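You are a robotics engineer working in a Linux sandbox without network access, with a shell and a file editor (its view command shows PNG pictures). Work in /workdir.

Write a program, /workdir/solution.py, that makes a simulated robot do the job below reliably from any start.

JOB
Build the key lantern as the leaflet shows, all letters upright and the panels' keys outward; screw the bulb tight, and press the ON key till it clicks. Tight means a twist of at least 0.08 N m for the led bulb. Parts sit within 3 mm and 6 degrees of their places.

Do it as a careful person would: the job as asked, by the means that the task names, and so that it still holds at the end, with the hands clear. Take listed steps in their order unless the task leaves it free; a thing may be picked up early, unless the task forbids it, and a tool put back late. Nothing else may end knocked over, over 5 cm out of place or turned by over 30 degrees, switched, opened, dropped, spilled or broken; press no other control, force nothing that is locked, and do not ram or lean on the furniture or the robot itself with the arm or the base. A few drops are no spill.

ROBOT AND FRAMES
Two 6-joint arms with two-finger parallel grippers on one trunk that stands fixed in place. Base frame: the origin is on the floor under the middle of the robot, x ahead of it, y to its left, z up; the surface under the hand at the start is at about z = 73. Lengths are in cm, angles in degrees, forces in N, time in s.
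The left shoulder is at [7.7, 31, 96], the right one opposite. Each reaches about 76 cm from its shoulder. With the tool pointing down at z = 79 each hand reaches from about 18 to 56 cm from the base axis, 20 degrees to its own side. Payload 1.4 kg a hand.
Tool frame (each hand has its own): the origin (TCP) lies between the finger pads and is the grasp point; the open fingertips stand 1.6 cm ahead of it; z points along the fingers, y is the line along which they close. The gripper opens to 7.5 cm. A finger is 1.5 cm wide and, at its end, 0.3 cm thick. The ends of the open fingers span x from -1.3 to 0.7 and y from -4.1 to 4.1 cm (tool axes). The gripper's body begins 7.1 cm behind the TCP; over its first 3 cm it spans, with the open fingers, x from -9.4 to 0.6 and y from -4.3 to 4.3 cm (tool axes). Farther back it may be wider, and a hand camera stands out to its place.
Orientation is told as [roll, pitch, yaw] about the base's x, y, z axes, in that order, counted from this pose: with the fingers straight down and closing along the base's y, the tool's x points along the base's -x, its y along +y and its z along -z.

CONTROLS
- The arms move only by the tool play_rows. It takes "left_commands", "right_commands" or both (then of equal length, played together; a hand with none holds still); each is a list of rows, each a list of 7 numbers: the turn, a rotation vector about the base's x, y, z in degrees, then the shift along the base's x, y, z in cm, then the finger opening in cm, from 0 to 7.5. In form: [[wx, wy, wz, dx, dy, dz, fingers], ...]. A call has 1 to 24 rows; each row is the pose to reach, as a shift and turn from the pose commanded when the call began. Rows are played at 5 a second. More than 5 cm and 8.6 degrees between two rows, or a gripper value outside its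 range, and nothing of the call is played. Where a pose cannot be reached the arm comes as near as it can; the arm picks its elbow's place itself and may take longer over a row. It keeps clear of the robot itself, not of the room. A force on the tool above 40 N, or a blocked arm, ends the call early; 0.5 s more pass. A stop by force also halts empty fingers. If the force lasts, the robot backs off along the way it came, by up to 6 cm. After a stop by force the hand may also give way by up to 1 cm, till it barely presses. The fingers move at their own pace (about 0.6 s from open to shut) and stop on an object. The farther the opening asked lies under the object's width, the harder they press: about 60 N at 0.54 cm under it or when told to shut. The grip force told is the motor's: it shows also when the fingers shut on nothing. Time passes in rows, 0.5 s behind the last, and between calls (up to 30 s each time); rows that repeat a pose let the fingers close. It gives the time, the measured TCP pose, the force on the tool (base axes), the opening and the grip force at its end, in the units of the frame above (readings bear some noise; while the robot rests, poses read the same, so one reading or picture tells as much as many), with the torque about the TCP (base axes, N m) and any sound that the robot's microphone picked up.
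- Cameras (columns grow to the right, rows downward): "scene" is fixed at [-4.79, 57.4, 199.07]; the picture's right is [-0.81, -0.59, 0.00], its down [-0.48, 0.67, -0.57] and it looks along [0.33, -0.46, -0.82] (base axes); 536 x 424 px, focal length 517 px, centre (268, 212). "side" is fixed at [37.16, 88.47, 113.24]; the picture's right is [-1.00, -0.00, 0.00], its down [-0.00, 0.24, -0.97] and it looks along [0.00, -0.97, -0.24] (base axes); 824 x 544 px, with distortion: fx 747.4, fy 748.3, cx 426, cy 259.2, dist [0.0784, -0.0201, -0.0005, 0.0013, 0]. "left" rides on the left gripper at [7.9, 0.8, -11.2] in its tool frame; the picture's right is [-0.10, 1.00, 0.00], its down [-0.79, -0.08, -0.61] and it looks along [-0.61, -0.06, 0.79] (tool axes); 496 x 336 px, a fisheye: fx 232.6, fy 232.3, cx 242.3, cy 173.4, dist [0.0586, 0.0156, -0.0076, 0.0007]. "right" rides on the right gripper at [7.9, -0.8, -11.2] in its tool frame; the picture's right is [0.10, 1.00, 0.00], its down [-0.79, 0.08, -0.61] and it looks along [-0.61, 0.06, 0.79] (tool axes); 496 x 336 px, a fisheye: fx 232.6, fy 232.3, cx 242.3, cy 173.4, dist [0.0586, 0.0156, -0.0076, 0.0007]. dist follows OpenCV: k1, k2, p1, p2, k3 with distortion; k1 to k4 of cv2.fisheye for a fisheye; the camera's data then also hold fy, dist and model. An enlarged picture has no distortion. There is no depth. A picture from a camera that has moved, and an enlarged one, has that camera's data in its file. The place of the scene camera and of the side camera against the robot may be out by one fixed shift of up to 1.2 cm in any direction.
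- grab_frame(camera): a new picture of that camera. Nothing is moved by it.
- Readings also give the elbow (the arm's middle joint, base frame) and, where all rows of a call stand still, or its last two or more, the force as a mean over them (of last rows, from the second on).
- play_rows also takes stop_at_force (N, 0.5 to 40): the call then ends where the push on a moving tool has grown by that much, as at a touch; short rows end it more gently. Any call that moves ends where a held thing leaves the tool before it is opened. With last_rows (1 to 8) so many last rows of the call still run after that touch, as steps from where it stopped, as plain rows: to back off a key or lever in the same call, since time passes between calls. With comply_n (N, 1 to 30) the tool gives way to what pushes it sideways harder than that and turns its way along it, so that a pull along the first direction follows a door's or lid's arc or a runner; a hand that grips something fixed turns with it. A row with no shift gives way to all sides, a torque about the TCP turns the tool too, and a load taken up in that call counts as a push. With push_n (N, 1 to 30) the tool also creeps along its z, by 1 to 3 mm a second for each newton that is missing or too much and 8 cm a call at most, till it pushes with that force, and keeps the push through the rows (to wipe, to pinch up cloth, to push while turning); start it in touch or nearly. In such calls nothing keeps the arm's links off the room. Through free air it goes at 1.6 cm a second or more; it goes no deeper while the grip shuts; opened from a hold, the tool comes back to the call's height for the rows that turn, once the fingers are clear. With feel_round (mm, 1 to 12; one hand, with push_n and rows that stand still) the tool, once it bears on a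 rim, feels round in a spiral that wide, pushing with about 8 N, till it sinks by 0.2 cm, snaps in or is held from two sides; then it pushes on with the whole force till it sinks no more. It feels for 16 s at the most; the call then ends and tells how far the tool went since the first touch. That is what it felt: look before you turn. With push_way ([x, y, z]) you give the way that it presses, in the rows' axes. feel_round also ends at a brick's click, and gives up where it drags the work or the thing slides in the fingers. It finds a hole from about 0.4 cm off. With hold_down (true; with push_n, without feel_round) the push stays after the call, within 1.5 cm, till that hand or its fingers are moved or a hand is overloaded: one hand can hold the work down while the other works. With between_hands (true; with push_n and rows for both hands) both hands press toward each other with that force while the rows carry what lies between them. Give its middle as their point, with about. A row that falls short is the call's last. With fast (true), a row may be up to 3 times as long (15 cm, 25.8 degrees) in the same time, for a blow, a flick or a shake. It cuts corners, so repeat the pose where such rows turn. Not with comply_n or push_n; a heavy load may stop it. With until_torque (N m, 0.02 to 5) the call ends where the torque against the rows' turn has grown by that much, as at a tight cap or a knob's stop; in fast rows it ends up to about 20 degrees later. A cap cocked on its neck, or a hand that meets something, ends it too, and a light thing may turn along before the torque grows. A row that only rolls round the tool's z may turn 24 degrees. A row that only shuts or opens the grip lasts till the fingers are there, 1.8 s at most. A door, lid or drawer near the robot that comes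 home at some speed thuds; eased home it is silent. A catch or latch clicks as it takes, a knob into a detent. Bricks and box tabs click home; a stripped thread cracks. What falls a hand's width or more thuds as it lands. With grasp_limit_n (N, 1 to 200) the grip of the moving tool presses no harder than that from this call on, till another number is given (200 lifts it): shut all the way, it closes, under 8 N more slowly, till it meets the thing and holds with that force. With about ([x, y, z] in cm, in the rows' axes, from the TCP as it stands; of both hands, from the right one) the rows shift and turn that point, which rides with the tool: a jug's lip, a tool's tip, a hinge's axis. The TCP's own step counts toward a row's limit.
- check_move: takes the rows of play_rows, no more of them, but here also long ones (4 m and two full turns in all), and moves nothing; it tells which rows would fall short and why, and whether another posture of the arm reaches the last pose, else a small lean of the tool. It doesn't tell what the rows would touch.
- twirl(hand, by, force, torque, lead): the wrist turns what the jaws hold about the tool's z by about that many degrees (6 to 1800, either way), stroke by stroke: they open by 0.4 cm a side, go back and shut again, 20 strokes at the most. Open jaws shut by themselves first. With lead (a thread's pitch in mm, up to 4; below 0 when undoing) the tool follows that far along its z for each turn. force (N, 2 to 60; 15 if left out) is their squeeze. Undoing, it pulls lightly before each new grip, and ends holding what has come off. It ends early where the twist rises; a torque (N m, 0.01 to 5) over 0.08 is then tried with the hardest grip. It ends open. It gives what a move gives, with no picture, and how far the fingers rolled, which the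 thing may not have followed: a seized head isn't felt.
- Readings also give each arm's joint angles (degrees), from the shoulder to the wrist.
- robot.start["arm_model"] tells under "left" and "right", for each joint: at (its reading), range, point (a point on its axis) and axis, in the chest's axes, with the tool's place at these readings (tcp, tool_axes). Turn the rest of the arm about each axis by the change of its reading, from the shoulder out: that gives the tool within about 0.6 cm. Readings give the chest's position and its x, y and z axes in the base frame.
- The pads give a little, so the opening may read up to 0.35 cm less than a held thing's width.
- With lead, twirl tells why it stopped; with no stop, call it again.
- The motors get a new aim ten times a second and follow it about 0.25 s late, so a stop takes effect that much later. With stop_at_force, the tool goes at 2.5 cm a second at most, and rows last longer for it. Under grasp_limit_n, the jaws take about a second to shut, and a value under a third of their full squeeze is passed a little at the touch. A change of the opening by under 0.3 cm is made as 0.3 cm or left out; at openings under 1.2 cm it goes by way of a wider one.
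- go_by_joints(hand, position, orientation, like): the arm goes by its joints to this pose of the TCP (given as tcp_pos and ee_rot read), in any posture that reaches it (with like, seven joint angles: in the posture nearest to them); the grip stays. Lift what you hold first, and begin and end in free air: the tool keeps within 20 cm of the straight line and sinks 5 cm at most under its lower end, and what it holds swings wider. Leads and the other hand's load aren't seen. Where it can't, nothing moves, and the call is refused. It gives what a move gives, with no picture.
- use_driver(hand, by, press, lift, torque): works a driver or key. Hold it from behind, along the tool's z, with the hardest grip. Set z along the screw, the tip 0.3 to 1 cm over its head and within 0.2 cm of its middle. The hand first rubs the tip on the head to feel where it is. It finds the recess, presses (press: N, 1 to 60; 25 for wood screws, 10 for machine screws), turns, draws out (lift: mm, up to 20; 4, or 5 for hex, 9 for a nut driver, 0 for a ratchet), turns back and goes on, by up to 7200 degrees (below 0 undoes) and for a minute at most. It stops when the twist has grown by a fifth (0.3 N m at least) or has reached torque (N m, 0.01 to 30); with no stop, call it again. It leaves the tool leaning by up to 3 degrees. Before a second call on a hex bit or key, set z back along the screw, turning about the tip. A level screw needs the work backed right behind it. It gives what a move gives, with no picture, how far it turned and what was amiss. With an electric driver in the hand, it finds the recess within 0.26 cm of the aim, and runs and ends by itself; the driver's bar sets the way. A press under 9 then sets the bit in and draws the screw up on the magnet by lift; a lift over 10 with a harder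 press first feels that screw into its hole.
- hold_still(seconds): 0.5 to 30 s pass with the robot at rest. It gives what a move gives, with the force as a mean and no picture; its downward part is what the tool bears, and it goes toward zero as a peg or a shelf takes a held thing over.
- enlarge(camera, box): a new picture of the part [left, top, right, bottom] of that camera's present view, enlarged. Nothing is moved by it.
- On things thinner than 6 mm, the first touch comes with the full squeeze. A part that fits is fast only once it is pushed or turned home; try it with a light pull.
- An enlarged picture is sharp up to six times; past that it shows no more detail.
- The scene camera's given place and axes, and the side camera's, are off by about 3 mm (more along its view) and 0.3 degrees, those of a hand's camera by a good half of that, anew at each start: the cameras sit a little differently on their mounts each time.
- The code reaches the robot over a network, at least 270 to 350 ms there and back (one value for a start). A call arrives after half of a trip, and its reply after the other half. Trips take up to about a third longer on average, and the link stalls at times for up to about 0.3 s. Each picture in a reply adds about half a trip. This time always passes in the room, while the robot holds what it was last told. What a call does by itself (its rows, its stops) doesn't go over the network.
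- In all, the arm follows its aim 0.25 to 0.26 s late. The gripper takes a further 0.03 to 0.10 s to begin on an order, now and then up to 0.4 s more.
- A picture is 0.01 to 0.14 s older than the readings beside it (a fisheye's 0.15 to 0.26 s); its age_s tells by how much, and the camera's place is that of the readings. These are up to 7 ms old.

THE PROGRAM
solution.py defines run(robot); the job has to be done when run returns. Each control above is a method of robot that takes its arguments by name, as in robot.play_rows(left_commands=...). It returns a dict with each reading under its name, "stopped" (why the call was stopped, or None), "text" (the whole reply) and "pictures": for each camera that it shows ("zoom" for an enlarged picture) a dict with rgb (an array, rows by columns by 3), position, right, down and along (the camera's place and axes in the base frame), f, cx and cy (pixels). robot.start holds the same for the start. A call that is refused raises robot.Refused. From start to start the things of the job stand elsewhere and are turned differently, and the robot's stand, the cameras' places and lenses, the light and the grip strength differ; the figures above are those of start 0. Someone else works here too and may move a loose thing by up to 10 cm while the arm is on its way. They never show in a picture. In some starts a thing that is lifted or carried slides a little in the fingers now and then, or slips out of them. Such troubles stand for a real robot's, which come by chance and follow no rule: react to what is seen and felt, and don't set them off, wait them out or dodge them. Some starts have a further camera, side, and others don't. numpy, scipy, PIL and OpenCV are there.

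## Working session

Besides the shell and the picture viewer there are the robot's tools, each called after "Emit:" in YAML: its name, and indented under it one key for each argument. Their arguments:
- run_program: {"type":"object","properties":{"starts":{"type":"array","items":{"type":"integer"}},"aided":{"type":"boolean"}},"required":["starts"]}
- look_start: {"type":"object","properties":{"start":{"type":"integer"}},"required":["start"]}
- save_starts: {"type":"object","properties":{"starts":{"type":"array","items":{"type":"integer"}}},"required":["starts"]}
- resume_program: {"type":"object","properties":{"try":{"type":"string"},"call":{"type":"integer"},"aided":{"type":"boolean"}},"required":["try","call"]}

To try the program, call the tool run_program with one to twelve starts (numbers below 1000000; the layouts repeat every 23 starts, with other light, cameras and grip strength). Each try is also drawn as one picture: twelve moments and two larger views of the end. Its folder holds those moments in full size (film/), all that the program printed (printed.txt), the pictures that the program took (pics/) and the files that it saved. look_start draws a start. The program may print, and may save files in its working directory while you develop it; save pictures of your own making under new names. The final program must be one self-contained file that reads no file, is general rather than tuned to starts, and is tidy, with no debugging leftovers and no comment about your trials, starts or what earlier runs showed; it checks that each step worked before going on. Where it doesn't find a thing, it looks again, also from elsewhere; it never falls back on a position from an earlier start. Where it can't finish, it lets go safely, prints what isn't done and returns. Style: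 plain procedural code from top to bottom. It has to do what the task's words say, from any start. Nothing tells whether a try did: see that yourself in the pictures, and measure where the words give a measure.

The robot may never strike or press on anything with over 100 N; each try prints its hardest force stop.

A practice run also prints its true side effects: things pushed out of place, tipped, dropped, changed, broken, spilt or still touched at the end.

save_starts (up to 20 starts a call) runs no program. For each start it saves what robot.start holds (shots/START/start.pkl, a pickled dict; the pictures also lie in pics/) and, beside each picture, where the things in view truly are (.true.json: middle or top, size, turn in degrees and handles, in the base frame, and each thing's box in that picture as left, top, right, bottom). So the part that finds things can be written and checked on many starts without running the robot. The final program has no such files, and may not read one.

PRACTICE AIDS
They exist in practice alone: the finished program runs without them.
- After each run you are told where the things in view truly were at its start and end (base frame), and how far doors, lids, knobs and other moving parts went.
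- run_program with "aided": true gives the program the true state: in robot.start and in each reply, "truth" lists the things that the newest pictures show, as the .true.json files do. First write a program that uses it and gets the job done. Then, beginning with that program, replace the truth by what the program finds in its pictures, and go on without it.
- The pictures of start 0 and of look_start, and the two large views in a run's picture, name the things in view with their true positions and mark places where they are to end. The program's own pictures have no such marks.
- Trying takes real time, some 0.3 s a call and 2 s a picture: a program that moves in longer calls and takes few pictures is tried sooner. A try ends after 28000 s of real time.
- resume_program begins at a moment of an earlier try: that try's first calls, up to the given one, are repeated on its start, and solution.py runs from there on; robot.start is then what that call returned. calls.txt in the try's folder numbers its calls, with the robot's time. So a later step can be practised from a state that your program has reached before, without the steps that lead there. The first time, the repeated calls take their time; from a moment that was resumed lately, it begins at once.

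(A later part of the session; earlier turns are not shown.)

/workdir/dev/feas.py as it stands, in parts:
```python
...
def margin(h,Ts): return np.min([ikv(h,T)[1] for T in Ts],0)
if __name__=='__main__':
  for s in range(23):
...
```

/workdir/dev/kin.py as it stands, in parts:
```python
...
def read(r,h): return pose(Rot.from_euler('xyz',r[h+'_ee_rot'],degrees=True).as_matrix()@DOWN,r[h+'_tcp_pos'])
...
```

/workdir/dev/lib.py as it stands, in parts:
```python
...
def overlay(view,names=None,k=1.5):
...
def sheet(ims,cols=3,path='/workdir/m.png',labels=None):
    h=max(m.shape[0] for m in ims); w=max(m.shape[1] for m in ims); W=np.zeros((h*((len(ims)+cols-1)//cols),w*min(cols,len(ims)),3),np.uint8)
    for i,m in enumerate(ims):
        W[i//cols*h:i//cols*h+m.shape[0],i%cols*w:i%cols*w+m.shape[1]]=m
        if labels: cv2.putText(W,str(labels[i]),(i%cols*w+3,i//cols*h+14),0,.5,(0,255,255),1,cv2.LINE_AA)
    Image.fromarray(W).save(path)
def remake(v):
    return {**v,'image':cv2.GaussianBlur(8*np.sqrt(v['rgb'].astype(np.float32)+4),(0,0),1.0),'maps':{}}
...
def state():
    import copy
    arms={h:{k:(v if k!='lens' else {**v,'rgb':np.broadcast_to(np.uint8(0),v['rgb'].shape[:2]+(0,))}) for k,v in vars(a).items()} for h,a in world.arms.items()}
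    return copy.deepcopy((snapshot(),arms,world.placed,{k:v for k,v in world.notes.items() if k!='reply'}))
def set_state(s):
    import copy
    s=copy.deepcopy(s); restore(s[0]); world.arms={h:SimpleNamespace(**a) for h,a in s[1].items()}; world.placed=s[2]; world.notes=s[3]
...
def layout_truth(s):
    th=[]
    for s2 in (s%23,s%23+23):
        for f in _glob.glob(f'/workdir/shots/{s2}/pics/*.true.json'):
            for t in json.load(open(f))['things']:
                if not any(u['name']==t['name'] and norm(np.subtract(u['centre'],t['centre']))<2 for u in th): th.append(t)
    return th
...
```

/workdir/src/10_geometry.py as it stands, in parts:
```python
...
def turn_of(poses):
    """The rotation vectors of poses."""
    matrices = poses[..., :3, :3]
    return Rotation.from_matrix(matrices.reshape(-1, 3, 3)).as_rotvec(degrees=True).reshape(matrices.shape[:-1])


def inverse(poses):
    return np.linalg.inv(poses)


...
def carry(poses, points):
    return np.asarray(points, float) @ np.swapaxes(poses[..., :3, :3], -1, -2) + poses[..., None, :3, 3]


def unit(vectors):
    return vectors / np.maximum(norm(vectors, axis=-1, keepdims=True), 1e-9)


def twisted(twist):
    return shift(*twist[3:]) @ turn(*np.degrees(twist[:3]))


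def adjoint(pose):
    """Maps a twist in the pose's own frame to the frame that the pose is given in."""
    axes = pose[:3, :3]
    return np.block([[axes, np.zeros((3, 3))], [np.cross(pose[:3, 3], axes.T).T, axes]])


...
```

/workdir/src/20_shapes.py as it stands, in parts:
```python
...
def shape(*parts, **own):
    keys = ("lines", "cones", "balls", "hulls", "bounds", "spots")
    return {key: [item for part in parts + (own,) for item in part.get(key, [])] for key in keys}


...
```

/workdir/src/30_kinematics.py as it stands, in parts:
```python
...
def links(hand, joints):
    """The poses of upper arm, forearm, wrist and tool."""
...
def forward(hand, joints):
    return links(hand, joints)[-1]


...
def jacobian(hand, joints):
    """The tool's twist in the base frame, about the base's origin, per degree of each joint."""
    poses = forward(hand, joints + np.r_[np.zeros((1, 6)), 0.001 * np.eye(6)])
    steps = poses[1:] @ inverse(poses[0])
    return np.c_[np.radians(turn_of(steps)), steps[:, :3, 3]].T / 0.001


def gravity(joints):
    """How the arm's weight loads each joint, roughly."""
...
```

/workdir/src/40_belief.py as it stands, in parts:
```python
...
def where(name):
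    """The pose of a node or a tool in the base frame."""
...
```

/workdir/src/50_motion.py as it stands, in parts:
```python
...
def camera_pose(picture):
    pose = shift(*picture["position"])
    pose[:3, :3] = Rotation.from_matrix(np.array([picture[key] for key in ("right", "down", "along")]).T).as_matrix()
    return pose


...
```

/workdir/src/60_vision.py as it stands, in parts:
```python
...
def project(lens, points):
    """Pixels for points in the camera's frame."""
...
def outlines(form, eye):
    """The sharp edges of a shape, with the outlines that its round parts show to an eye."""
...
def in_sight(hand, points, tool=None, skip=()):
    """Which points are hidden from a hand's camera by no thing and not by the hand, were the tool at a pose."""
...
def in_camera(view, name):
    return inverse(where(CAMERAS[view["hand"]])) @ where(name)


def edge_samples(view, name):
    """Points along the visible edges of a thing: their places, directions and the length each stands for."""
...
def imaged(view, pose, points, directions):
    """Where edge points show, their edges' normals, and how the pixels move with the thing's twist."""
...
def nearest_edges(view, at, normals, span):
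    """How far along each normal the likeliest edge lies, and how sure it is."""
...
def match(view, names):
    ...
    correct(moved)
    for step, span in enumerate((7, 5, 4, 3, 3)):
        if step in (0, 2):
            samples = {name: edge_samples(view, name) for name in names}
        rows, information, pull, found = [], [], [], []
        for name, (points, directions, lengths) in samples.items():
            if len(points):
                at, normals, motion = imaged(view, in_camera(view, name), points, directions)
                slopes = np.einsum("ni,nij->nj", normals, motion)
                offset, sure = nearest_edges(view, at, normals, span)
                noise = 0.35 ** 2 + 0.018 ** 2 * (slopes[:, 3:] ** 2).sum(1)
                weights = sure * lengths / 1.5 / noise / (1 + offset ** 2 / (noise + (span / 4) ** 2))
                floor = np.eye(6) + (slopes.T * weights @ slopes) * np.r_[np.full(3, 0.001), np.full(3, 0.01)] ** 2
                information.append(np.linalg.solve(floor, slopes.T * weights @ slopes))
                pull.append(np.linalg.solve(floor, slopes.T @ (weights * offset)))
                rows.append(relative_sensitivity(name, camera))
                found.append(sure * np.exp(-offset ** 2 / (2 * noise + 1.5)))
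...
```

View /workdir/start0/pics/000_scene.png

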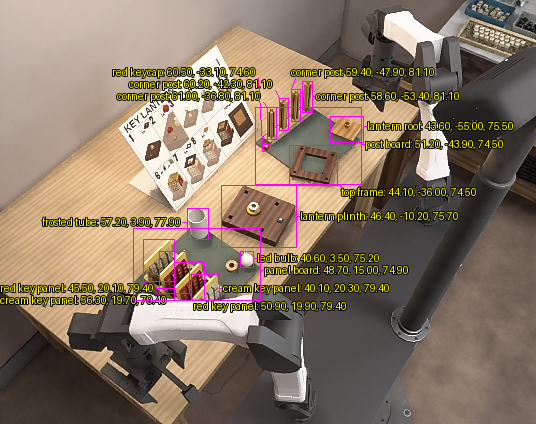

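```bash
cd /workdir/dev && cat > a7.py <<'E'
from lib import *
for r in ('018_start0','018_start23'):
    L=pickle.load(open(f'/workdir/runs/{r}/log.pkl','rb'))
    print(r,len(L))
    for i,(n,v,s,c,q) in enumerate(L):
        set_state(s); h=v['hand']; e=world.errors[h]
        print('%2d %-11s %.2f'%(i,n,q),world.arms[h].read.round(0),e[0].round(1),e[1][1:4].round(1),e[2].round(1))
E
python a7.py
```

```text
018_start0 43
 0 plinth      0.77 [  37.   42.   62.   83.   98. -105.] [-0.6  1.1 -1.9  2.9  0.3 -2. ] [ 0.7 -0.4 -0. ] [-0.1  0.2 -0.2  0.2  0.  -0.1]
 1 plinth      0.24 [ 65.  33. 121.   4. 149.  -6.] [-0.6  1.1 -1.9  2.9  0.3 -2. ] [ 0.7 -0.4 -0. ] [-0.   0.1 -0.   0.   0.  -0. ]
 2 frame       0.76 [ 10. -13. 161.  -9. 100. -60.] [-0.4  3.  -2.3  2.8 -0.2 -1.9] [-0.6 -0.5 -0.3] [ 0.1  0.9  0.2 -0.7 -0.4  0. ]
 3 roof        0.84 [-39.  21. 114.  14.  66. -73.] [ 0.3  2.7 -2.5  3.6  0.  -0.9] [-0.6 -0.5 -0.2] [ 1.  -0.5  0.2  0.5 -0.   1. ]
 4 post 2      0.80 [ -36.   33.   91.   29.   35. -112.] [ 0.4  2.6 -2.5  3.7 -0.  -0.7] [-0.6 -0.5 -0.2] [ 0.7 -0.1  0.   0.1 -0.1  0.3]
 5 plinth      0.08 [  62.   64.   70.   79.  142. -103.] [ 0.4  2.6 -2.5  3.7 -0.  -0.7] [-0.6 -0.5 -0.2] [ 0.  -0.   0.   0.  -0.   0.1]
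 6 post 4      0.58 [ -17.   50.   48.   62.   90. -109.] [ 0.4  2.6 -2.5  3.9 -0.  -0.8] [-0.8 -0.5 -0.2] [ 0.1 -0.2  0.   0.3 -0.1 -0.1]
 7 plinth      0.13 [ 59.  35. 118.   3. 140. -67.] [ 0.4  2.6 -2.5  3.9 -0.  -0.8] [-0.8 -0.5 -0.2] [ 0. -0.  0.  0. -0. -0.]
 8 plinth      0.14 [ 34.  36.  84.  51.  89. -93.] [ 0.4  2.6 -2.5  3.9 -0.  -0.8] [-0.8 -0.5 -0.2] [ 0. -0.  0.  0. -0. -0.]
 9 frame       0.75 [ 31.  29. 129.   4. 148. -21.] [ 0.   2.3 -2.7  4.2 -0.1 -1.4] [-0.4 -0.2 -0.2] [-0.5  0.  -0.6  0.1  0.1 -0.9]
10 roof        0.69 [-13.  28. 110.  26. 111. -55.] [ 0.2  2.3 -2.8  4.3 -0.1 -1.3] [-0.4 -0.2 -0.2] [ 0.7 -0.   0.1  0.1  0.   0.4]
11 post 2      0.65 [  5.  24. 112.   1. 113. -34.] [ 0.2  2.2 -2.7  4.3 -0.2 -1.4] [-0.4 -0.2 -0.2] [-0.   0.2  0.1 -0.1 -0.3 -0.6]
12 keycap      0.65 [ 17.  68.  48.  57. 122. -96.] [ 0.1  2.2 -2.7  4.2 -0.2 -1.5] [-0.3 -0.3 -0.1] [-0.5  0.2 -0.3 -0.6 -0.3 -0.2]
13 plinth      0.13 [  68.   51.   86.   68.  143. -113.] [ 0.1  2.2 -2.7  4.2 -0.2 -1.5] [-0.3 -0.3 -0.1] [-0.   0.  -0.  -0.1 -0.  -0. ]
14 post 4      0.80 [  3.  31. 105.  10. 133. -90.] [ 0.2  2.2 -2.5  4.  -0.1 -1.5] [-0.4 -0.2 -0.1] [ 0.5 -0.3  0.5  0.4  0.1  0.6]
15 plinth      0.08 [ 51.  16. 114.  24. 121. -60.] [ 0.2  2.2 -2.5  4.  -0.1 -1.5] [-0.4 -0.2 -0.1] [ 0.  -0.   0.1  0.   0.   0. ]
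16 plinth      0.07 [ 59.  44.  87.  51. 129. -85.] [ 0.2  2.2 -2.5  4.  -0.1 -1.5] [-0.4 -0.2 -0.1] [ 0. -0.  0.  0.  0.  0.]
17 frame       0.77 [  7.   2. 146.  -2.  95. -50.] [ 0.2  2.2 -2.5  4.  -0.1 -1.5] [-0.4 -0.2 -0.1] [ 0.   0.1  0.1  0.1 -0.   0.3]
18 roof        0.86 [-22.  26. 105.  36. 100. -94.] [ 0.2  2.2 -2.5  4.1 -0.2 -1.5] [-0.4 -0.2 -0.1] [ 0.5 -0.4  0.2  0.4 -0.5  0.3]
19 post 2      0.63 [-27.  40.  72.  52.  73. 103.] [ 0.2  2.3 -2.6  4.2 -0.2 -1.4] [-0.4 -0.3 -0.1] [ 0.2 -0.2 -0.3  0.1 -0.1  0. ]
20 keycap      0.65 [ -2.  52.  50.  66. 103.  90.] [ 0.2  2.3 -2.6  4.1 -0.2 -1.5] [-0.5 -0.3 -0.1] [-0.  -0.1 -0.3 -0.2  0.1 -0. ]
21 plinth      0.08 [ 1. 53. 68. 68. 64. 65.] [ 0.2  2.3 -2.6  4.1 -0.2 -1.5] [-0.5 -0.3 -0.1] [-0.  -0.1 -0.  -0.2  0.  -0. ]
22 post 4      0.88 [-49.  49.  48.  64.  44. -79.] [ 0.2  2.3 -2.7  4.2 -0.2 -1.4] [-0.4 -0.3 -0.1] [-0.2 -0.2  0.1  0.2 -0.2  0.4]
23 plinth      0.09 [ 45.  47.  71.  55. 124.  13.] [ 0.2  2.3 -2.7  4.2 -0.2 -1.4] [-0.4 -0.3 -0.1] [-0.  -0.1  0.   0.  -0.   0. ]
24 plinth      0.14 [ 19.  12. 118.  22.  67. -38.] [ 0.2  2.3 -2.7  4.2 -0.2 -1.4] [-0.4 -0.3 -0.1] [-0. -0.  0.  0. -0.  0.]
25 frame       0.75 [ -5.  -6. 144.   4.  89. -50.] [ 0.2  2.3 -2.7  4.3 -0.2 -1.4] [-0.5 -0.4 -0. ] [ 0.3  0.3 -0.   0.2  0.2  0.3]
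26 roof        0.71 [  4.  41.  97.  55. 135. -99.] [ 0.2  2.3 -2.7  4.3 -0.2 -1.4] [-0.5 -0.3 -0. ] [ 0.1 -0.1 -0.2 -0.1  0.1 -0.3]
27 post 2      0.83 [ 18.  50.  88.  36. 145. -70.] [ 0.2  2.3 -2.7  4.3 -0.2 -1.4] [-0.5 -0.3 -0.1] [ 0.3 -0.3 -0.   0.4  0.3 -0. ]
28 keycap      0.61 [ -8.  22. 129. -17.  71. -87.] [ 0.2  2.4 -2.7  4.2 -0.2 -1.4] [-0.6 -0.3 -0. ] [ 0.1  0.1  0.2  0.2  0.  -0.1]
29 plinth      0.11 [ 35.  58.  43.  79.  92. -92.] [ 0.2  2.4 -2.7  4.2 -0.2 -1.4] [-0.6 -0.3 -0. ] [ 0.  0.  0.  0.  0. -0.]
30 post 4      0.74 [ -9.  34.  87.  32. 106. -53.] [ 0.2  2.4 -2.7  4.3 -0.1 -1.4] [-0.6 -0.2 -0. ] [ 0.3 -0.1  0.2  0.2  0.2  0.3]
31 plinth      0.08 [ 59.  55.  67.  66. 130. -33.] [ 0.2  2.4 -2.7  4.3 -0.1 -1.4] [-0.6 -0.2 -0. ] [ 0. -0.  0.  0.  0.  0.]
32 plinth      0.13 [ 72.  65.  63.  80. 143. -41.] [ 0.2  2.4 -2.7  4.3 -0.1 -1.4] [-0.6 -0.2 -0. ] [ 0. -0.  0.  0.  0.  0.]
33 frame       0.69 [ -30.   38.   85.   69.   56. -110.] [ 0.3  2.4 -2.8  4.3 -0.1 -1.3] [-0.5 -0.2 -0.2] [ 0.3 -0.1 -0.8  0.3 -0.4  0.8]
34 roof        0.77 [ -24.   54.   47.   82.   93. -111.] [ 0.3  2.4 -2.7  4.3 -0.1 -1.3] [-0.6 -0.2 -0.2] [ 0.5 -0.2 -0.4  0.1 -0.2  0.2]
35 post 2      0.73 [ 10.  57.  55.  58. 122. -96.] [ 0.3  2.4 -2.7  4.3 -0.1 -1.3] [-0.6 -0.2 -0.2] [ 0.3 -0.  -0.   0.   0.2 -0.7]
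36 keycap      0.70 [ -2.  32. 112.  -4.  78. -29.] [ 0.3  2.4 -2.8  4.3 -0.1 -1.3] [-0.6 -0.2 -0.2] [-0.1  0.1 -0.1 -0.1  0.   0.1]
37 plinth      0.07 [  49.   42.   61.   82.  112. -101.] [ 0.3  2.4 -2.8  4.3 -0.1 -1.3] [-0.6 -0.2 -0.2] [-0.  0. -0. -0.  0.  0.]
38 post 4      0.72 [ -20.   37.   77.   36.   89. -105.] [ 0.3  2.4 -2.7  4.3 -0.1 -1.3] [-0.6 -0.1 -0.2] [ 0.2 -0.3  0.3  0.3  0.2  0.2]
39 plinth      0.22 [ 61.  30. 130. -19. 147. -34.] [ 0.3  2.4 -2.7  4.3 -0.1 -1.3] [-0.6 -0.1 -0.2] [ 0.  -0.1  0.   0.   0.   0. ]
40 plinth      0.18 [ 13.   4. 128.  18.  66. -77.] [ 0.3  2.4 -2.7  4.3 -0.1 -1.3] [-0.6 -0.1 -0.2] [ 0. -0.  0.  0.  0.  0.]
41 frame       0.75 [  5.  -4. 138.  22.  96. -62.] [ 0.3  2.5 -2.7  4.3 -0.1 -1.3] [-0.7 -0.1 -0.2] [ 0.1  0.1  0.2 -0.1  0.2  0.3]
42 roof        0.85 [ -21.   30.   94.   50.   99. -107.] [ 0.3  2.4 -2.7  4.3 -0.1 -1.3] [-0.7 -0.1 -0.2] [ 0.3 -0.2  0.   0.4 -0.2  0.2]
018_start23 43
 0 plinth      0.75 [  57.   48.   48.   66.  103. -109.] [-0.3 -0.   1.  -0.1 -0.4 -0.4] [-0.   0.2 -0. ] [-0.1 -0.   0.1 -0.  -0.  -0. ]
 1 plinth      0.74 [ 72.  64.  69.  42. 142. -93.] [-0.6  0.1  0.6  0.1 -0.3 -0.5] [0.1 0.2 0. ] [-0.3  0.1 -0.1 -0.2  0.1 -0.2]
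 2 panel 1     0.78 [  38.   22.   81.   77.  106. -100.] [-0.7  0.1  0.4  0.3 -0.3 -0.4] [0.1 0.1 0. ] [-0.2 -0.  -0.1  0.   0.   0. ]
 3 tube        0.91 [ 61.  57.  63.  68. 140. -75.] [-0.7  0.1  0.3  0.3 -0.2 -0.4] [0.2 0.1 0. ] [-0.1  0.1 -0.2 -0.2  0.1 -0.1]
 4 panel board 0.68 [ 21.  27.  73.  69.  91. -46.] [-0.7 -0.3  0.1  0.7 -0.4 -0.2] [0.5 0.1 0.1] [ 0.  -0.1  0.2  0.  -0.2  0.3]
 5 panel 3     0.71 [  51.   59.   71.   83.  145. -111.] [-0.6 -0.2 -0.2  0.8 -0.5 -0.2] [0.4 0.3 0.2] [-0.1 -0.3 -0.2 -0.1  0.2 -0.4]
 6 plinth      0.78 [ 75.  69.  54.  67. 144. -95.] [-0.6 -0.3 -0.2  0.8 -0.5 -0.1] [0.5 0.3 0.2] [ 0.1  0.2 -0.  -0.2  0.1  0.1]
 7 plinth      0.75 [  41.   56.   45.   66.   70. -101.] [-0.5 -0.3 -0.3  1.  -0.4  0.1] [0.6 0.3 0.2] [-0.1 -0.1  0.   0.3  0.2  0.2]
 8 panel 1     0.56 [ 64.  47.  87.  79. 128. -99.] [-0.6 -0.3 -0.2  0.9 -0.4  0.1] [0.5 0.4 0.3] [-0.3 -0.1  0.  -0.4  0.1  0. ]
 9 tube        0.88 [  51.   65.   48.   60.  132. -106.] [-0.6 -0.4 -0.2  0.9 -0.4  0.1] [0.6 0.3 0.3] [-0.3  0.1 -0.1 -0.   0.1 -0.3]
10 panel board 0.61 [ 27.  26.  61.  81.  97. -79.] [-0.6 -0.1 -0.5  1.2 -0.5  0.2] [0.5 0.2 0.3] [ 0.1 -0.3  0.5 -0.3 -0.3  0.1]
11 panel 3     0.67 [ 26.   8. 108.  34. 108. -26.] [-0.6  0.2 -0.8  1.4 -0.5  0.2] [0.4 0.1 0.4] [ 0.1  0.3 -0.2  0.3 -0.2 -0.2]
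12 plinth      0.66 [32. 62. 41. 74. 77. 91.] [-0.6  0.5 -1.3  1.6 -0.4  0.3] [0.4 0.  0.4] [-0.1 -0.1 -0.2  0.1  0.2  0.1]
13 panel 1     0.64 [-32.  35. 119.  39.  29.  16.] [-0.6  0.1 -0.8  1.4 -0.4  0.2] [ 0.5 -0.2  0.6] [-0.2  0.1  0.3 -0.5 -0.4  0.3]
14 tube        0.92 [10. 30. 89. 27. 61. 62.] [-0.6  0.1 -0.8  1.4 -0.4  0.2] [ 0.5 -0.2  0.7] [ 0.  -0.2  0.2  0.2 -0.1 -0. ]
15 panel board 0.58 [ -2.  -4. 128.  30.  70.  22.] [-0.5 -0.  -0.8  1.3 -0.4  0.2] [ 0.6 -0.   0.5] [-0.1 -0.   0.3 -0.  -0.3 -0.2]
16 panel 3     0.59 [  7.   7. 119.  13.  84.  42.] [-0.5 -0.  -0.8  1.4 -0.4  0.2] [ 0.6 -0.   0.6] [-0.  -0.   0.1  0.3 -0.1 -0. ]
17 plinth      0.76 [24. 46. 79. 30. 57. 80.] [-0.6 -0.1 -0.7  1.3 -0.4  0.2] [0.5 0.  0.6] [-0.3 -0.3  0.3  0.2 -0.1 -0.1]
18 plinth      0.80 [ 57.  60.  37.  67. 123. 111.] [-0.5 -0.  -0.7  1.3 -0.4  0.2] [ 0.5 -0.   0.6] [ 0.4  0.  -0.   0.1  0.3  0. ]
19 panel 1     0.68 [  7.  25.  77.  82.  90. 109.] [-0.5 -0.  -0.7  1.3 -0.4  0.2] [ 0.6 -0.   0.6] [-0.2 -0.2 -0.5  0.2 -0.  -0.2]
20 tube        0.89 [-4. 61. 47. 75. 43. 72.] [-0.5 -0.  -0.8  1.3 -0.4  0.2] [ 0.6 -0.   0.6] [-0.2 -0.  -0.3 -0.1 -0.3  0.3]
21 panel board 0.64 [ 38.  32.  69.  77. 112. 100.] [-0.6 -0.  -0.8  1.3 -0.4  0.2] [ 0.6 -0.1  0.6] [-0.  -0.1 -0.1 -0.  -0.1 -0.2]
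22 panel 3     0.83 [-9. 34. 72. 64. 69. 98.] [-0.6 -0.  -0.8  1.3 -0.4  0.2] [ 0.6 -0.   0.6] [-0.1 -0.2 -0.   0.   0.1  0.1]
23 plinth      0.75 [ 44.  53.  59.  50.  99. 105.] [-0.6 -0.  -0.8  1.3 -0.4  0.2] [ 0.6 -0.   0.6] [ 0.2 -0.2  0.2  0.1  0.  -0. ]
24 plinth      0.76 [41. 27. 96. 31. 93. 69.] [-0.6 -0.1 -0.8  1.3 -0.4  0.2] [0.6 0.1 0.6] [-0.  -0.3  0.5  0.1  0.1 -0.1]
25 panel 1     0.60 [-24.  53.  72.  82.  39.   8.] [-0.6 -0.1 -0.8  1.3 -0.4  0.2] [0.7 0.2 0.7] [-0.3  0.2 -0.4 -0.3 -0.4  0.7]
26 tube        0.93 [35. 30. 88. 29. 96. 24.] [-0.6 -0.1 -0.8  1.3 -0.4  0.2] [0.7 0.2 0.7] [ 0.   0.   0.1  0.1 -0.   0.1]
27 panel board 0.58 [ 51.  24.  82.  60. 121.  51.] [-0.6 -0.2 -0.8  1.3 -0.4  0.2] [0.7 0.2 0.7] [ 0.2 -0.1  0.2  0.1 -0.  -0.2]
28 panel 3     0.70 [ 27.  43.  67.  62. 126.  74.] [-0.6 -0.2 -0.8  1.3 -0.4  0.2] [0.7 0.2 0.7] [-0.   0.  -0.3  0.2  0.1 -0.1]
29 plinth      0.73 [31. 37. 74. 45. 75. 19.] [-0.6 -0.2 -0.8  1.3 -0.4  0.2] [0.7 0.2 0.7] [-0.1 -0.2  0.1  0.4  0.1 -0. ]
30 plinth      0.82 [ 61.  48.  56.  58. 118.  62.] [-0.6 -0.2 -0.8  1.3 -0.4  0.2] [0.7 0.2 0.7] [ 0.3 -0.1  0.2  0.1  0.1 -0. ]
31 panel 1     0.57 [ -8.  36.  76.  76.  64. -14.] [-0.6 -0.2 -0.9  1.3 -0.4  0.2] [0.7 0.3 0.6] [-0.7 -0.  -0.9  0.8 -0.3 -0.1]
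32 tube        0.86 [ 32.  48.  56.  58.  86. -96.] [-0.6 -0.2 -0.9  1.3 -0.4  0.2] [0.7 0.3 0.7] [ 0.1 -0.  -0.3  0.2  0.  -0.1]
33 panel board 0.62 [ 64.  52.  90.  52. 148. -93.] [-0.6 -0.3 -0.8  1.3 -0.4  0.3] [0.7 0.2 0.7] [-0.2  0.1  0.2 -0.5  0.2 -0.3]
34 panel 3     0.60 [ 49.  19. 113.  38. 134. -67.] [-0.6 -0.2 -0.8  1.3 -0.5  0.3] [0.7 0.2 0.7] [-0.   0.3  0.3 -0.4 -0.  -0.2]
35 plinth      0.75 [  75.   75.   39.   73.  143. -110.] [-0.6 -0.2 -0.7  1.2 -0.5  0.2] [0.7 0.2 0.8] [ 0.1  0.4 -0.3  0.1  0.3 -0.1]
36 plinth      0.69 [27. 61. 41. 60. 59. 67.] [-0.6 -0.2 -0.7  1.2 -0.5  0.2] [0.7 0.2 0.7] [-0.2  0.  -0.1  0.2 -0.1 -0.1]
37 panel 1     0.54 [-23.  29.  91.  72.  57.  19.] [-0.6 -0.3 -0.8  1.3 -0.5  0.3] [0.8 0.3 0.6] [-0.4 -0.5 -0.3  0.7 -0.2  0.4]
38 tube        0.85 [19. 55. 39. 64. 80. 96.] [-0.6 -0.3 -0.8  1.3 -0.5  0.3] [0.8 0.2 0.6] [ 0.3 -0.1 -0.2  0.1  0.1  0. ]
39 panel board 0.51 [-33.  22. 132.  20.  27.   9.] [-0.6 -0.4 -0.6  1.2 -0.5  0.2] [0.8 0.  0.7] [ 0.  -0.3  0.6 -0.4 -0.6 -0. ]
40 panel 3     0.58 [ 2. 31. 77. 53. 78. 58.] [-0.6 -0.4 -0.6  1.2 -0.5  0.2] [ 0.8 -0.   0.7] [ 0.3  0.1 -0.2  0.2  0.  -0. ]
41 plinth      0.76 [ 25.  59.  49.  67.  60. 113.] [-0.6 -0.4 -0.6  1.2 -0.5  0.2] [ 0.8 -0.   0.7] [ 0.1 -0.1 -0.1  0.2  0.1  0.1]
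42 plinth      0.74 [ 62.  50.  67.  44. 133. 107.] [-0.6 -0.4 -0.6  1.2 -0.4  0.3] [0.8 0.  0.7] [ 0.3  0.   0.4 -0.2  0.2 -0.1]
```

```bash
cd /workdir/dev && cat > a8.py <<'E'
from lib import *
import lib
def free_fit(v,n,iters=6):
    """pose of thing n in the camera, freely fitted, and its information"""
    for step,span in enumerate((5,4,3,3,3,3)):
        P,D,Ln=edge_samples(v,n); pose=in_camera(v,n)
        at,no,mo=imaged(v,pose,P,D); sl=np.einsum('ni,nij->nj',no,mo); off,sure=nearest_edges(v,at,no,span)
        noise=.35**2+.018**2*(sl[:,3:]**2).sum(1); w=sure*Ln/1.5/noise/(1+off**2/(noise+(span/4)**2))
        H=sl.T*w@sl; d=np.linalg.solve(H+np.diag([1e3]*3+[10]*3),sl.T@(w*off))
        world.poses[n]=world.poses[n]@twisted(d)
    return in_camera(v,n),H
if __name__=='__main__':
  for r in ('018_start0','018_start23'):
    L=pickle.load(open(f'/workdir/runs/{r}/log.pkl','rb')); out=[]
    for i,(n,v,s,c,q) in enumerate(L):
        if q<.4: continue
        set_state(s); v=remake(v); h=v['hand']; a=world.arms[h]
        n2=n; Z,H=free_fit(v,n2)
        out.append(dict(i=i,n=n,h=h,Z=Z,H=H,read=a.read,side=a.side,aim=a.aim,mount=a.mount,cam=camera_pose(v),W=where(n)))
    pickle.dump(out,open(f'/workdir/dev/{r}.pkl','wb'))
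E
python a8.py && cat > a9.py <<'E'
from lib import *
from scipy.optimize import least_squares
def gfeat(h,q):
    """gravity torque on each joint from unit masses: tool (at flange+), wrist, forearm, upper"""
    J=jacobian(h,q); up,fo,wr,to=links(h,q)
    def tq(p,k): 
        v=J[3:]+np.cross(J[:3].T,p).T; t=-v[2]*180/np.pi/100*9.81; t[k:]=0; return t
    return tq(carry(to,[(-4,0,-9)])[0],6)*.75+tq(carry(to,[(9,0,-12.5)])[0],6)*.1+tq(carry(wr,[(2,0,-6)])[0],4)*.8+tq(carry(fo,[(13,0,5)])[0],3)*1.0+tq(carry(up,[(0,0,13)])[0],2)*1.5
def log6(T): return np.r_[np.radians(turn_of(T)),T[:3,3]]
def fit(r,mode,slack=.1,show=False):
    D=pickle.load(open(f'/workdir/dev/{r}.pkl','rb')); names=sorted({d['n'] for d in D}); h=D[0]['h']
    W0={d['n']:d['W'] for d in D}
    for d in D:
        d['g']=gfeat(h,d['read']); d['g0']=gravity(d['read']); d['J']=jacobian(h,d['read'])
        A=adjoint(inverse(W0[d['n']]))@d['J']
        C=np.linalg.inv(d['H']+1e-6*np.eye(6))+np.diag([.001]*3+[.01]*3)**2+slack**2*A@A.T
        d['L']=np.linalg.inv(np.linalg.cholesky(C)); d['A']=A
    def res(p,raw=False):
        off,sag,bl,cam,fr,sc,lin=p[:6],p[6:12],p[12:18],p[18:24],p[24:30],p[30],p[31:37]; R=[]
        for d in D:
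            q=d['read']+off+(sag*d['g'] if 'g' in mode else sag*d['g0'])-d['side']*bl+(fr*(d['aim']-d['read']) if 'f' in mode else 0)+(lin*(d['read']-[0,30,90,40,90,0])/100 if 'l' in mode else 0)
            k=37+6*names.index(d['n']); Z=d['Z'].copy(); Z[:3,3]*=1+(sc if 's' in mode else 0)
            e=log6(inverse(W0[d['n']]@twisted(p[k:k+6]))@forward(h,q)@d['mount']@twisted(cam)@Z)
            R.append(np.linalg.solve(d['A'].T@np.linalg.inv(np.linalg.inv(d['H'])+np.diag([.001]*3+[.01]*3)**2)@d['A']+np.eye(6)/.5**2,d['A'].T@np.linalg.inv(np.linalg.inv(d['H'])+np.diag([.001]*3+[.01]*3)**2)@e) if raw else d['L']@e)
        if raw: return np.array(R)
        pri=np.r_[np.full(6,3.),np.full(6,1.),np.full(6,.3),[.005]*3,[.2]*3,np.full(6,.5),.02,np.full(6,2.),np.tile([.03]*3+[1.]*3,len(names))]
        return np.r_[np.concatenate(R),p/pri]
    s=least_squares(res,np.zeros(37+6*len(names)),loss='soft_l1',f_scale=2,x_scale='jac',max_nfev=15); p=s.x
    print(r,mode,'cost %.0f n=%d'%(2*s.cost,6*len(D)),'rms',res(p,1).std(0))
    if show:
        print(' off',p[:6],'sag',p[6:12],'bl',p[12:18],'\n cam',np.degrees(p[18:21]),p[21:24],'fr',p[24:30],'sc %.4f'%p[30],'lin',p[31:37])
        for n in names: k=37+6*names.index(n); print('  ',n,np.degrees(p[k:k+3]),p[k+3:k+6])
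    return D,res(p,1),res(p)
if __name__=='__main__':
  for r in ('018_start0','018_start23'):
    for m in ('','g','gf','gs','gl','gfsl'): fit(r,m,show=m in('g','gfsl'))
E
time python a9.py
```

```text
018_start0  cost 210 n=162 rms [0.23 0.15 0.13 0.23 0.29 0.29]
018_start0 g cost 206 n=162 rms [0.23 0.14 0.14 0.23 0.29 0.29]
 off [ 0.27  0.19 -0.31  3.76 -0.11 -1.25] sag [-0.    0.02 -0.    0.31  0.28  0.15] bl [0.16 0.13 0.   0.01 0.06 0.06] 
 cam [-0.03 -0.27 -0.2 ] [-0.04 -0.05  0.22] fr [-0. -0.  0.  0. -0. -0.] sc 0.0000 lin [ 0. -0.  0.  0. -0.  0.]
   frame [0.21 0.17 0.07] [ 0.58  1.16 -0.01]
   keycap [ 0.14  1.16 -0.37] [-1.21  0.49  0.12]
   plinth [-0.46  0.21  0.15] [-0.45 -1.48  0.1 ]
   post 2 [-0.21  0.43 -0.01] [-1.17 -0.17  0.12]
   post 4 [ 0.04 -0.4   0.04] [ 1.01 -0.18 -0.  ]
   roof [-0.36  0.06 -0.17] [-0.25 -1.18  0.16]
018_start0 gf cost 205 n=162 rms [0.23 0.14 0.14 0.23 0.28 0.3 ]
018_start0 gs cost 203 n=162 rms [0.23 0.14 0.13 0.22 0.29 0.29]
018_start0 gl cost 192 n=162 rms [0.23 0.13 0.12 0.21 0.28 0.3 ]
018_start0 gfsl cost 189 n=162 rms [0.23 0.13 0.12 0.21 0.27 0.29]
 off [ 0.31  0.65 -1.51  4.16 -0.06 -1.4 ] sag [-0.   -0.03  0.1   0.13  0.81  0.18] bl [ 0.18  0.16  0.05  0.07  0.22 -0.05] 
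 cam [ 0.09 -0.21 -0.15] [-0.05 -0.18  0.34] fr [-0.01  0.03  0.01  0.04  0.2  -0.1 ] sc 0.0003 lin [ 0.51  1.77  1.19  0.33  0.72 -0.17]
   frame [0.1  0.34 0.12] [0.48 1.02 0.01]
   keycap [-0.02  0.92 -0.22] [-0.87  0.42  0.2 ]
   plinth [-0.14  0.26  0.4 ] [-0.64 -1.29  0.23]
   post 2 [-0.33  0.11  0.02] [-0.84 -0.24  0.23]
   post 4 [ 0.18  0.03 -0.02] [0.64 0.   0.18]
   roof [-0.27 -0.12 -0.19] [-0.03 -1.04  0.19]
018_start23  cost 381 n=258 rms [0.18 0.25 0.24 0.38 0.2  0.19]
018_start23 g cost 368 n=258 rms [0.18 0.25 0.24 0.38 0.2  0.18]
 off [-0.63 -1.57  1.18  0.96 -0.64  0.39] sag [ 0.    0.09 -0.11  0.45 -0.   -0.66] bl [ 0.04  0.08  0.05 -0.02  0.09  0.06] 
 cam [0.06 0.14 0.21] [-0.18  0.01 -0.01] fr [ 0. -0. -0. -0. -0. -0.] sc -0.0000 lin [-0.  0. -0.  0.  0.  0.]
   panel 1 [-0.38  0.61 -0.04] [-0.1  -0.61  0.29]
   panel 3 [-0.14 -0.2   0.28] [-0.06 -0.52  0.34]
   panel board [-0.93  0.16 -0.05] [-0.13 -0.67  0.42]
   plinth [-0.31 -0.35  0.09] [-0.22 -0.29  0.48]
   tube [ 0.29 -0.13  0.27] [0.48 0.21 0.41]
018_start23 gf cost 337 n=258 rms [0.16 0.24 0.24 0.37 0.2  0.17]
018_start23 gs cost 366 n=258 rms [0.18 0.25 0.24 0.38 0.2  0.18]
018_start23 gl cost 357 n=258 rms [0.18 0.24 0.24 0.38 0.2  0.17]
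018_start23 gfsl cost 332 n=258 rms [0.16 0.24 0.24 0.37 0.2  0.17]
 off [-0.7  -1.34  1.29  0.8  -0.67  0.4 ] sag [ 0.    0.05 -0.11  0.55  0.45 -0.76] bl [ 0.03  0.06  0.05 -0.02  0.16  0.15] 
 cam [0.12 0.13 0.2 ] [-0.18 -0.04  0.05] fr [-0.44 -0.01 -0.01 -0.02  0.07  0.18] sc -0.0019 lin [ 0.1   0.36 -0.01  0.24  0.6  -0.05]
   panel 1 [-0.21  0.54  0.11] [-0.13 -0.52  0.33]
   panel 3 [ 0.03 -0.25  0.3 ] [-0.08 -0.44  0.4 ]
   panel board [-0.81  0.09 -0.05] [-0.1  -0.62  0.47]
   plinth [-0.22 -0.5   0.03] [-0.14 -0.28  0.59]
   tube [0.28 0.03 0.24] [0.41 0.23 0.51]
real	1m30.627s
user	1m44.021s
sys	0m0.110s
```

```bash
cd /workdir/dev && cat > dims.py <<'E'
from lib import *
import lib, inspect
def samples(v,n):
    pose=in_camera(v,n); eye=inverse(pose)[:3,3]; lines=outlines(SHAPES[n],eye)
    ends=project(v,carry(pose,lines.reshape(-1,3))).reshape(-1,2,2); px=norm(ends[:,1]-ends[:,0],axis=1)
    cnt=np.clip(np.ceil(px/5),1,150).astype(int)*(px>2); idx=np.repeat(np.arange(len(lines)),cnt)
    sh=(np.arange(len(idx))-np.repeat(np.cumsum(cnt)-cnt,cnt)+.5)/cnt[idx]; sp=(lines[:,1]-lines[:,0])[idx]; P=lines[idx,0]+sh[:,None]*sp
    seen=carry(pose,P); at=project(v,seen); keep=(seen[:,2]>3)&(at>4).all(1)&(at<np.array(v['rgb'].shape[1::-1])-4).all(1)
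    keep[keep]=in_sight(v['hand'],carry(where(n),P[keep]))
    return P[keep],unit(sp[keep]),(norm(sp,axis=1)/cnt[idx])[keep],idx[keep],sh[keep],eye
def fit_dims(items,fn,fixed=(),start={},spans=(6,5,4,3,3,3),prior=.3,poseprior=(1e3,10)):
    """items: list of (name, view, state). Returns dims and the fitted states."""
    dims={k:p.default for k,p in inspect.signature(fn).parameters.items()}; dims.update(start); d0=dict(dims); free=[k for k in dims if k not in fixed]
    items=[[n,remake(v),s] for n,v,s in items]
    for span in spans:
        base=fn(**dims); var=[fn(**{**dims,k:dims[k]+1e-3}) for k in free]
        H=np.eye(len(free))/prior**2; g=np.array([d0[k]-dims[k] for k in free])/prior**2; back=[]; qs=[]
        for it in items:
            n,v,s=it; set_state(s); SHAPES[n]=base; P,D,Ln,idx,sh,eye=samples(v,n)
            at,no,mo=imaged(v,in_camera(v,n),P,D); sl=np.einsum('ni,nij->nj',no,mo); off,sure=nearest_edges(v,at,no,span)
            noise=.35**2+.01**2*(sl[:,3:]**2).sum(1); w=sure*Ln/.5/noise/(1+off**2/(noise+(span/5)**2)); qs.append((sure*np.exp(-off**2/(2*noise+1.5))).mean())
            B=[]
            for f in var:
                l=outlines(f,eye)
                B.append((((l[idx,0]+sh[:,None]*(l[idx,1]-l[idx,0]))-P)*sl[:,3:]).sum(1)/1e-3 if len(l)==len(outlines(base,eye)) else 0*off)
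            B=np.array(B).T; A=sl.T*w@sl+np.diag([poseprior[0]]*3+[poseprior[1]]*3); AB=sl.T*w@B; a=sl.T@(w*off)
            H+=B.T*w@B-AB.T@np.linalg.solve(A,AB); g+=B.T@(w*off)-AB.T@np.linalg.solve(A,a); back.append((A,AB,a))
        d=np.linalg.solve(H,g)
        for k,x in zip(free,d): dims[k]+=x
        for it,(A,AB,a) in zip(items,back):
            set_state(it[2]); world.poses[it[0]]=world.poses[it[0]]@twisted(np.linalg.solve(A,a-AB@d)); it[2]=state()
    sd=np.sqrt(np.diag(np.linalg.inv(H)))
    print(fn.__name__,'q %.2f'%np.mean(qs),', '.join('%s=%.3f(%.3f)'%(k,dims[k],s) for k,s in zip(free,sd)))
    for it in items: SHAPES[it[0]]=fn(**dims)
    return dims,items
def show(items,idx=None,k=1.3,cols=3):
    ims=[]
    for n,v,s in (items if idx is None else [items[i] for i in idx]): set_state(s); ims.append(overlay(v,[n],k))
    sheet(ims,cols)
def logged(prefix,runs=('018_start0','018_start23'),least=.4):
    return [(l[0],l[1],l[2]) for r in runs for l in pickle.load(open(f'/workdir/runs/{r}/log.pkl','rb')) if (l[0]==prefix or (l[0][:-2]==prefix)) and l[4]>least]
E
python - <<'E'
import sys; sys.path.insert(0,'/workdir/dev')
from dims import *
for t in layout_truth(0): print(t['name'],t['size'])
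d,it=fit_dims(logged('plinth'),plinth_shape,fixed=('width','depth'))
show(it,[0,2,5,8,10,13],k=1.1)
E
```

```text
lantern plinth [14.0, 17.2, 5.4]
frosted tube [5.0, 5.0, 8.0]
corner post [1.8, 1.8, 14.3]
corner post [1.8, 1.8, 14.3]
corner post [1.8, 1.8, 14.3]
corner post [1.8, 1.8, 14.3]
cream key panel [9.1, 1.4, 11.0]
red key panel [9.1, 1.4, 11.0]
cream key panel [9.1, 1.4, 11.0]
red key panel [9.1, 1.4, 11.0]
top frame [12.6, 12.6, 1.2]
lantern roof [8.2, 8.2, 3.3]
led bulb [3.5, 3.5, 5.8]
red keycap [1.8, 1.8, 1.4]
post board [25.0, 24.0, 3.0]
panel board [25.0, 24.0, 3.9]
plinth_shape q 0.84 height=2.966(0.004), hole=1.068(0.003), bore=0.715(0.002), socket=1.307(0.001), socket_top=2.235(0.003), collar=2.161(0.001), collar_top=0.800(0.003), chamfer=0.201(0.002), housing=1.517(0.003), housing_top=0.489(0.005), stem=0.509(0.004), stem_top=0.933(0.007)
```

View /workdir/m.png

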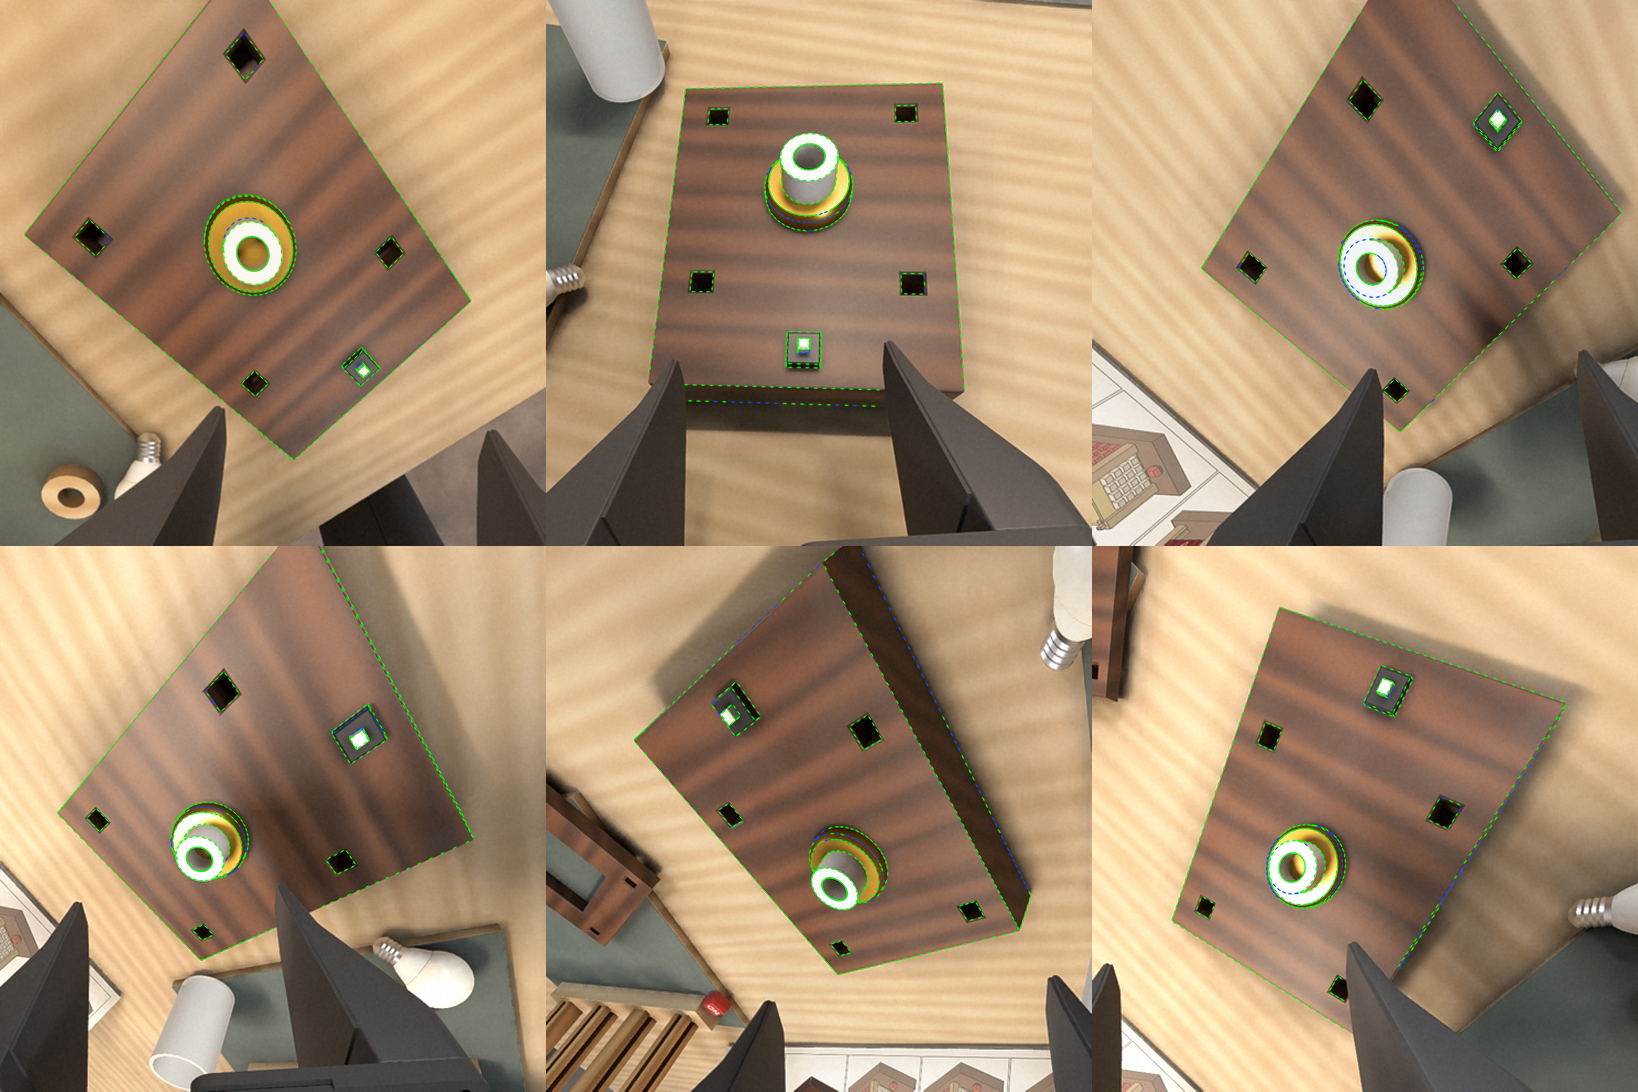

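```bash
cd /workdir/dev && python - <<'E'
import sys; sys.path.insert(0,'/workdir/dev')
from dims import *
ims=[]
def add(it,idx):
    for i in idx: n,v,s=it[i]; set_state(s); ims.append(overlay(v,[n],1.0))
d,it=fit_dims(logged('frame'),frame_shape,fixed=('side',),spans=(9,7,5,4,3,3)); add(it,[0,4])
d,it=fit_dims(logged('roof'),roof_shape,fixed=('side',),spans=(9,7,5,4,3,3)); add(it,[0,3])
d,it=fit_dims(logged('post'),post_shape,fixed=('side','tenon','tenon_end','height'),spans=(5,4,3,3)); add(it,[1,5])
d,it=fit_dims(logged('keycap'),keycap_shape,fixed=('side',),spans=(12,9,7,5,4,3,3)); add(it,[0,1])
d,it=fit_dims(logged('panel'),panel_shape,fixed=('width','height'),spans=(7,5,4,3,3)); add(it,[1,5,7])
d,it=fit_dims(logged('tube'),tube_shape,fixed=('outer',),spans=(5,4,3,3)); add(it,[1])
sheet(ims,4)
E
```

```text
frame_shape q 0.75 height=1.176(0.003), window=7.194(0.003), hole=0.964(0.005)
roof_shape q 0.80 edge=0.359(0.007), top=7.592(0.002), height=0.678(0.007), plug=7.000(0.300), depth=0.800(0.300), stem=0.498(0.007), neck=1.512(0.012), knob=0.894(0.002), crown=2.579(0.010)
post_shape q 0.79 groove=0.488(0.002), floor=0.365(0.003), peg=0.718(0.003), peg_top=12.353(0.006), tip=0.348(0.008), chamfer=0.189(0.007)
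keycap_shape q 0.81 top=1.451(0.007), height=1.288(0.009), tall=0.621(0.010), o_x=-0.280(0.006), o_wide=0.603(0.012), n_x=0.344(0.005), n_wide=0.503(0.009), pen=0.123(0.005)
panel_shape q 0.69 thick=0.414(0.002), pitch=1.919(0.001), row=1.405(0.005), key=1.743(0.002), face=1.325(0.002), rise=0.975(0.001)
tube_shape q 0.95 inner=2.195(0.001), height=8.094(0.020)
```

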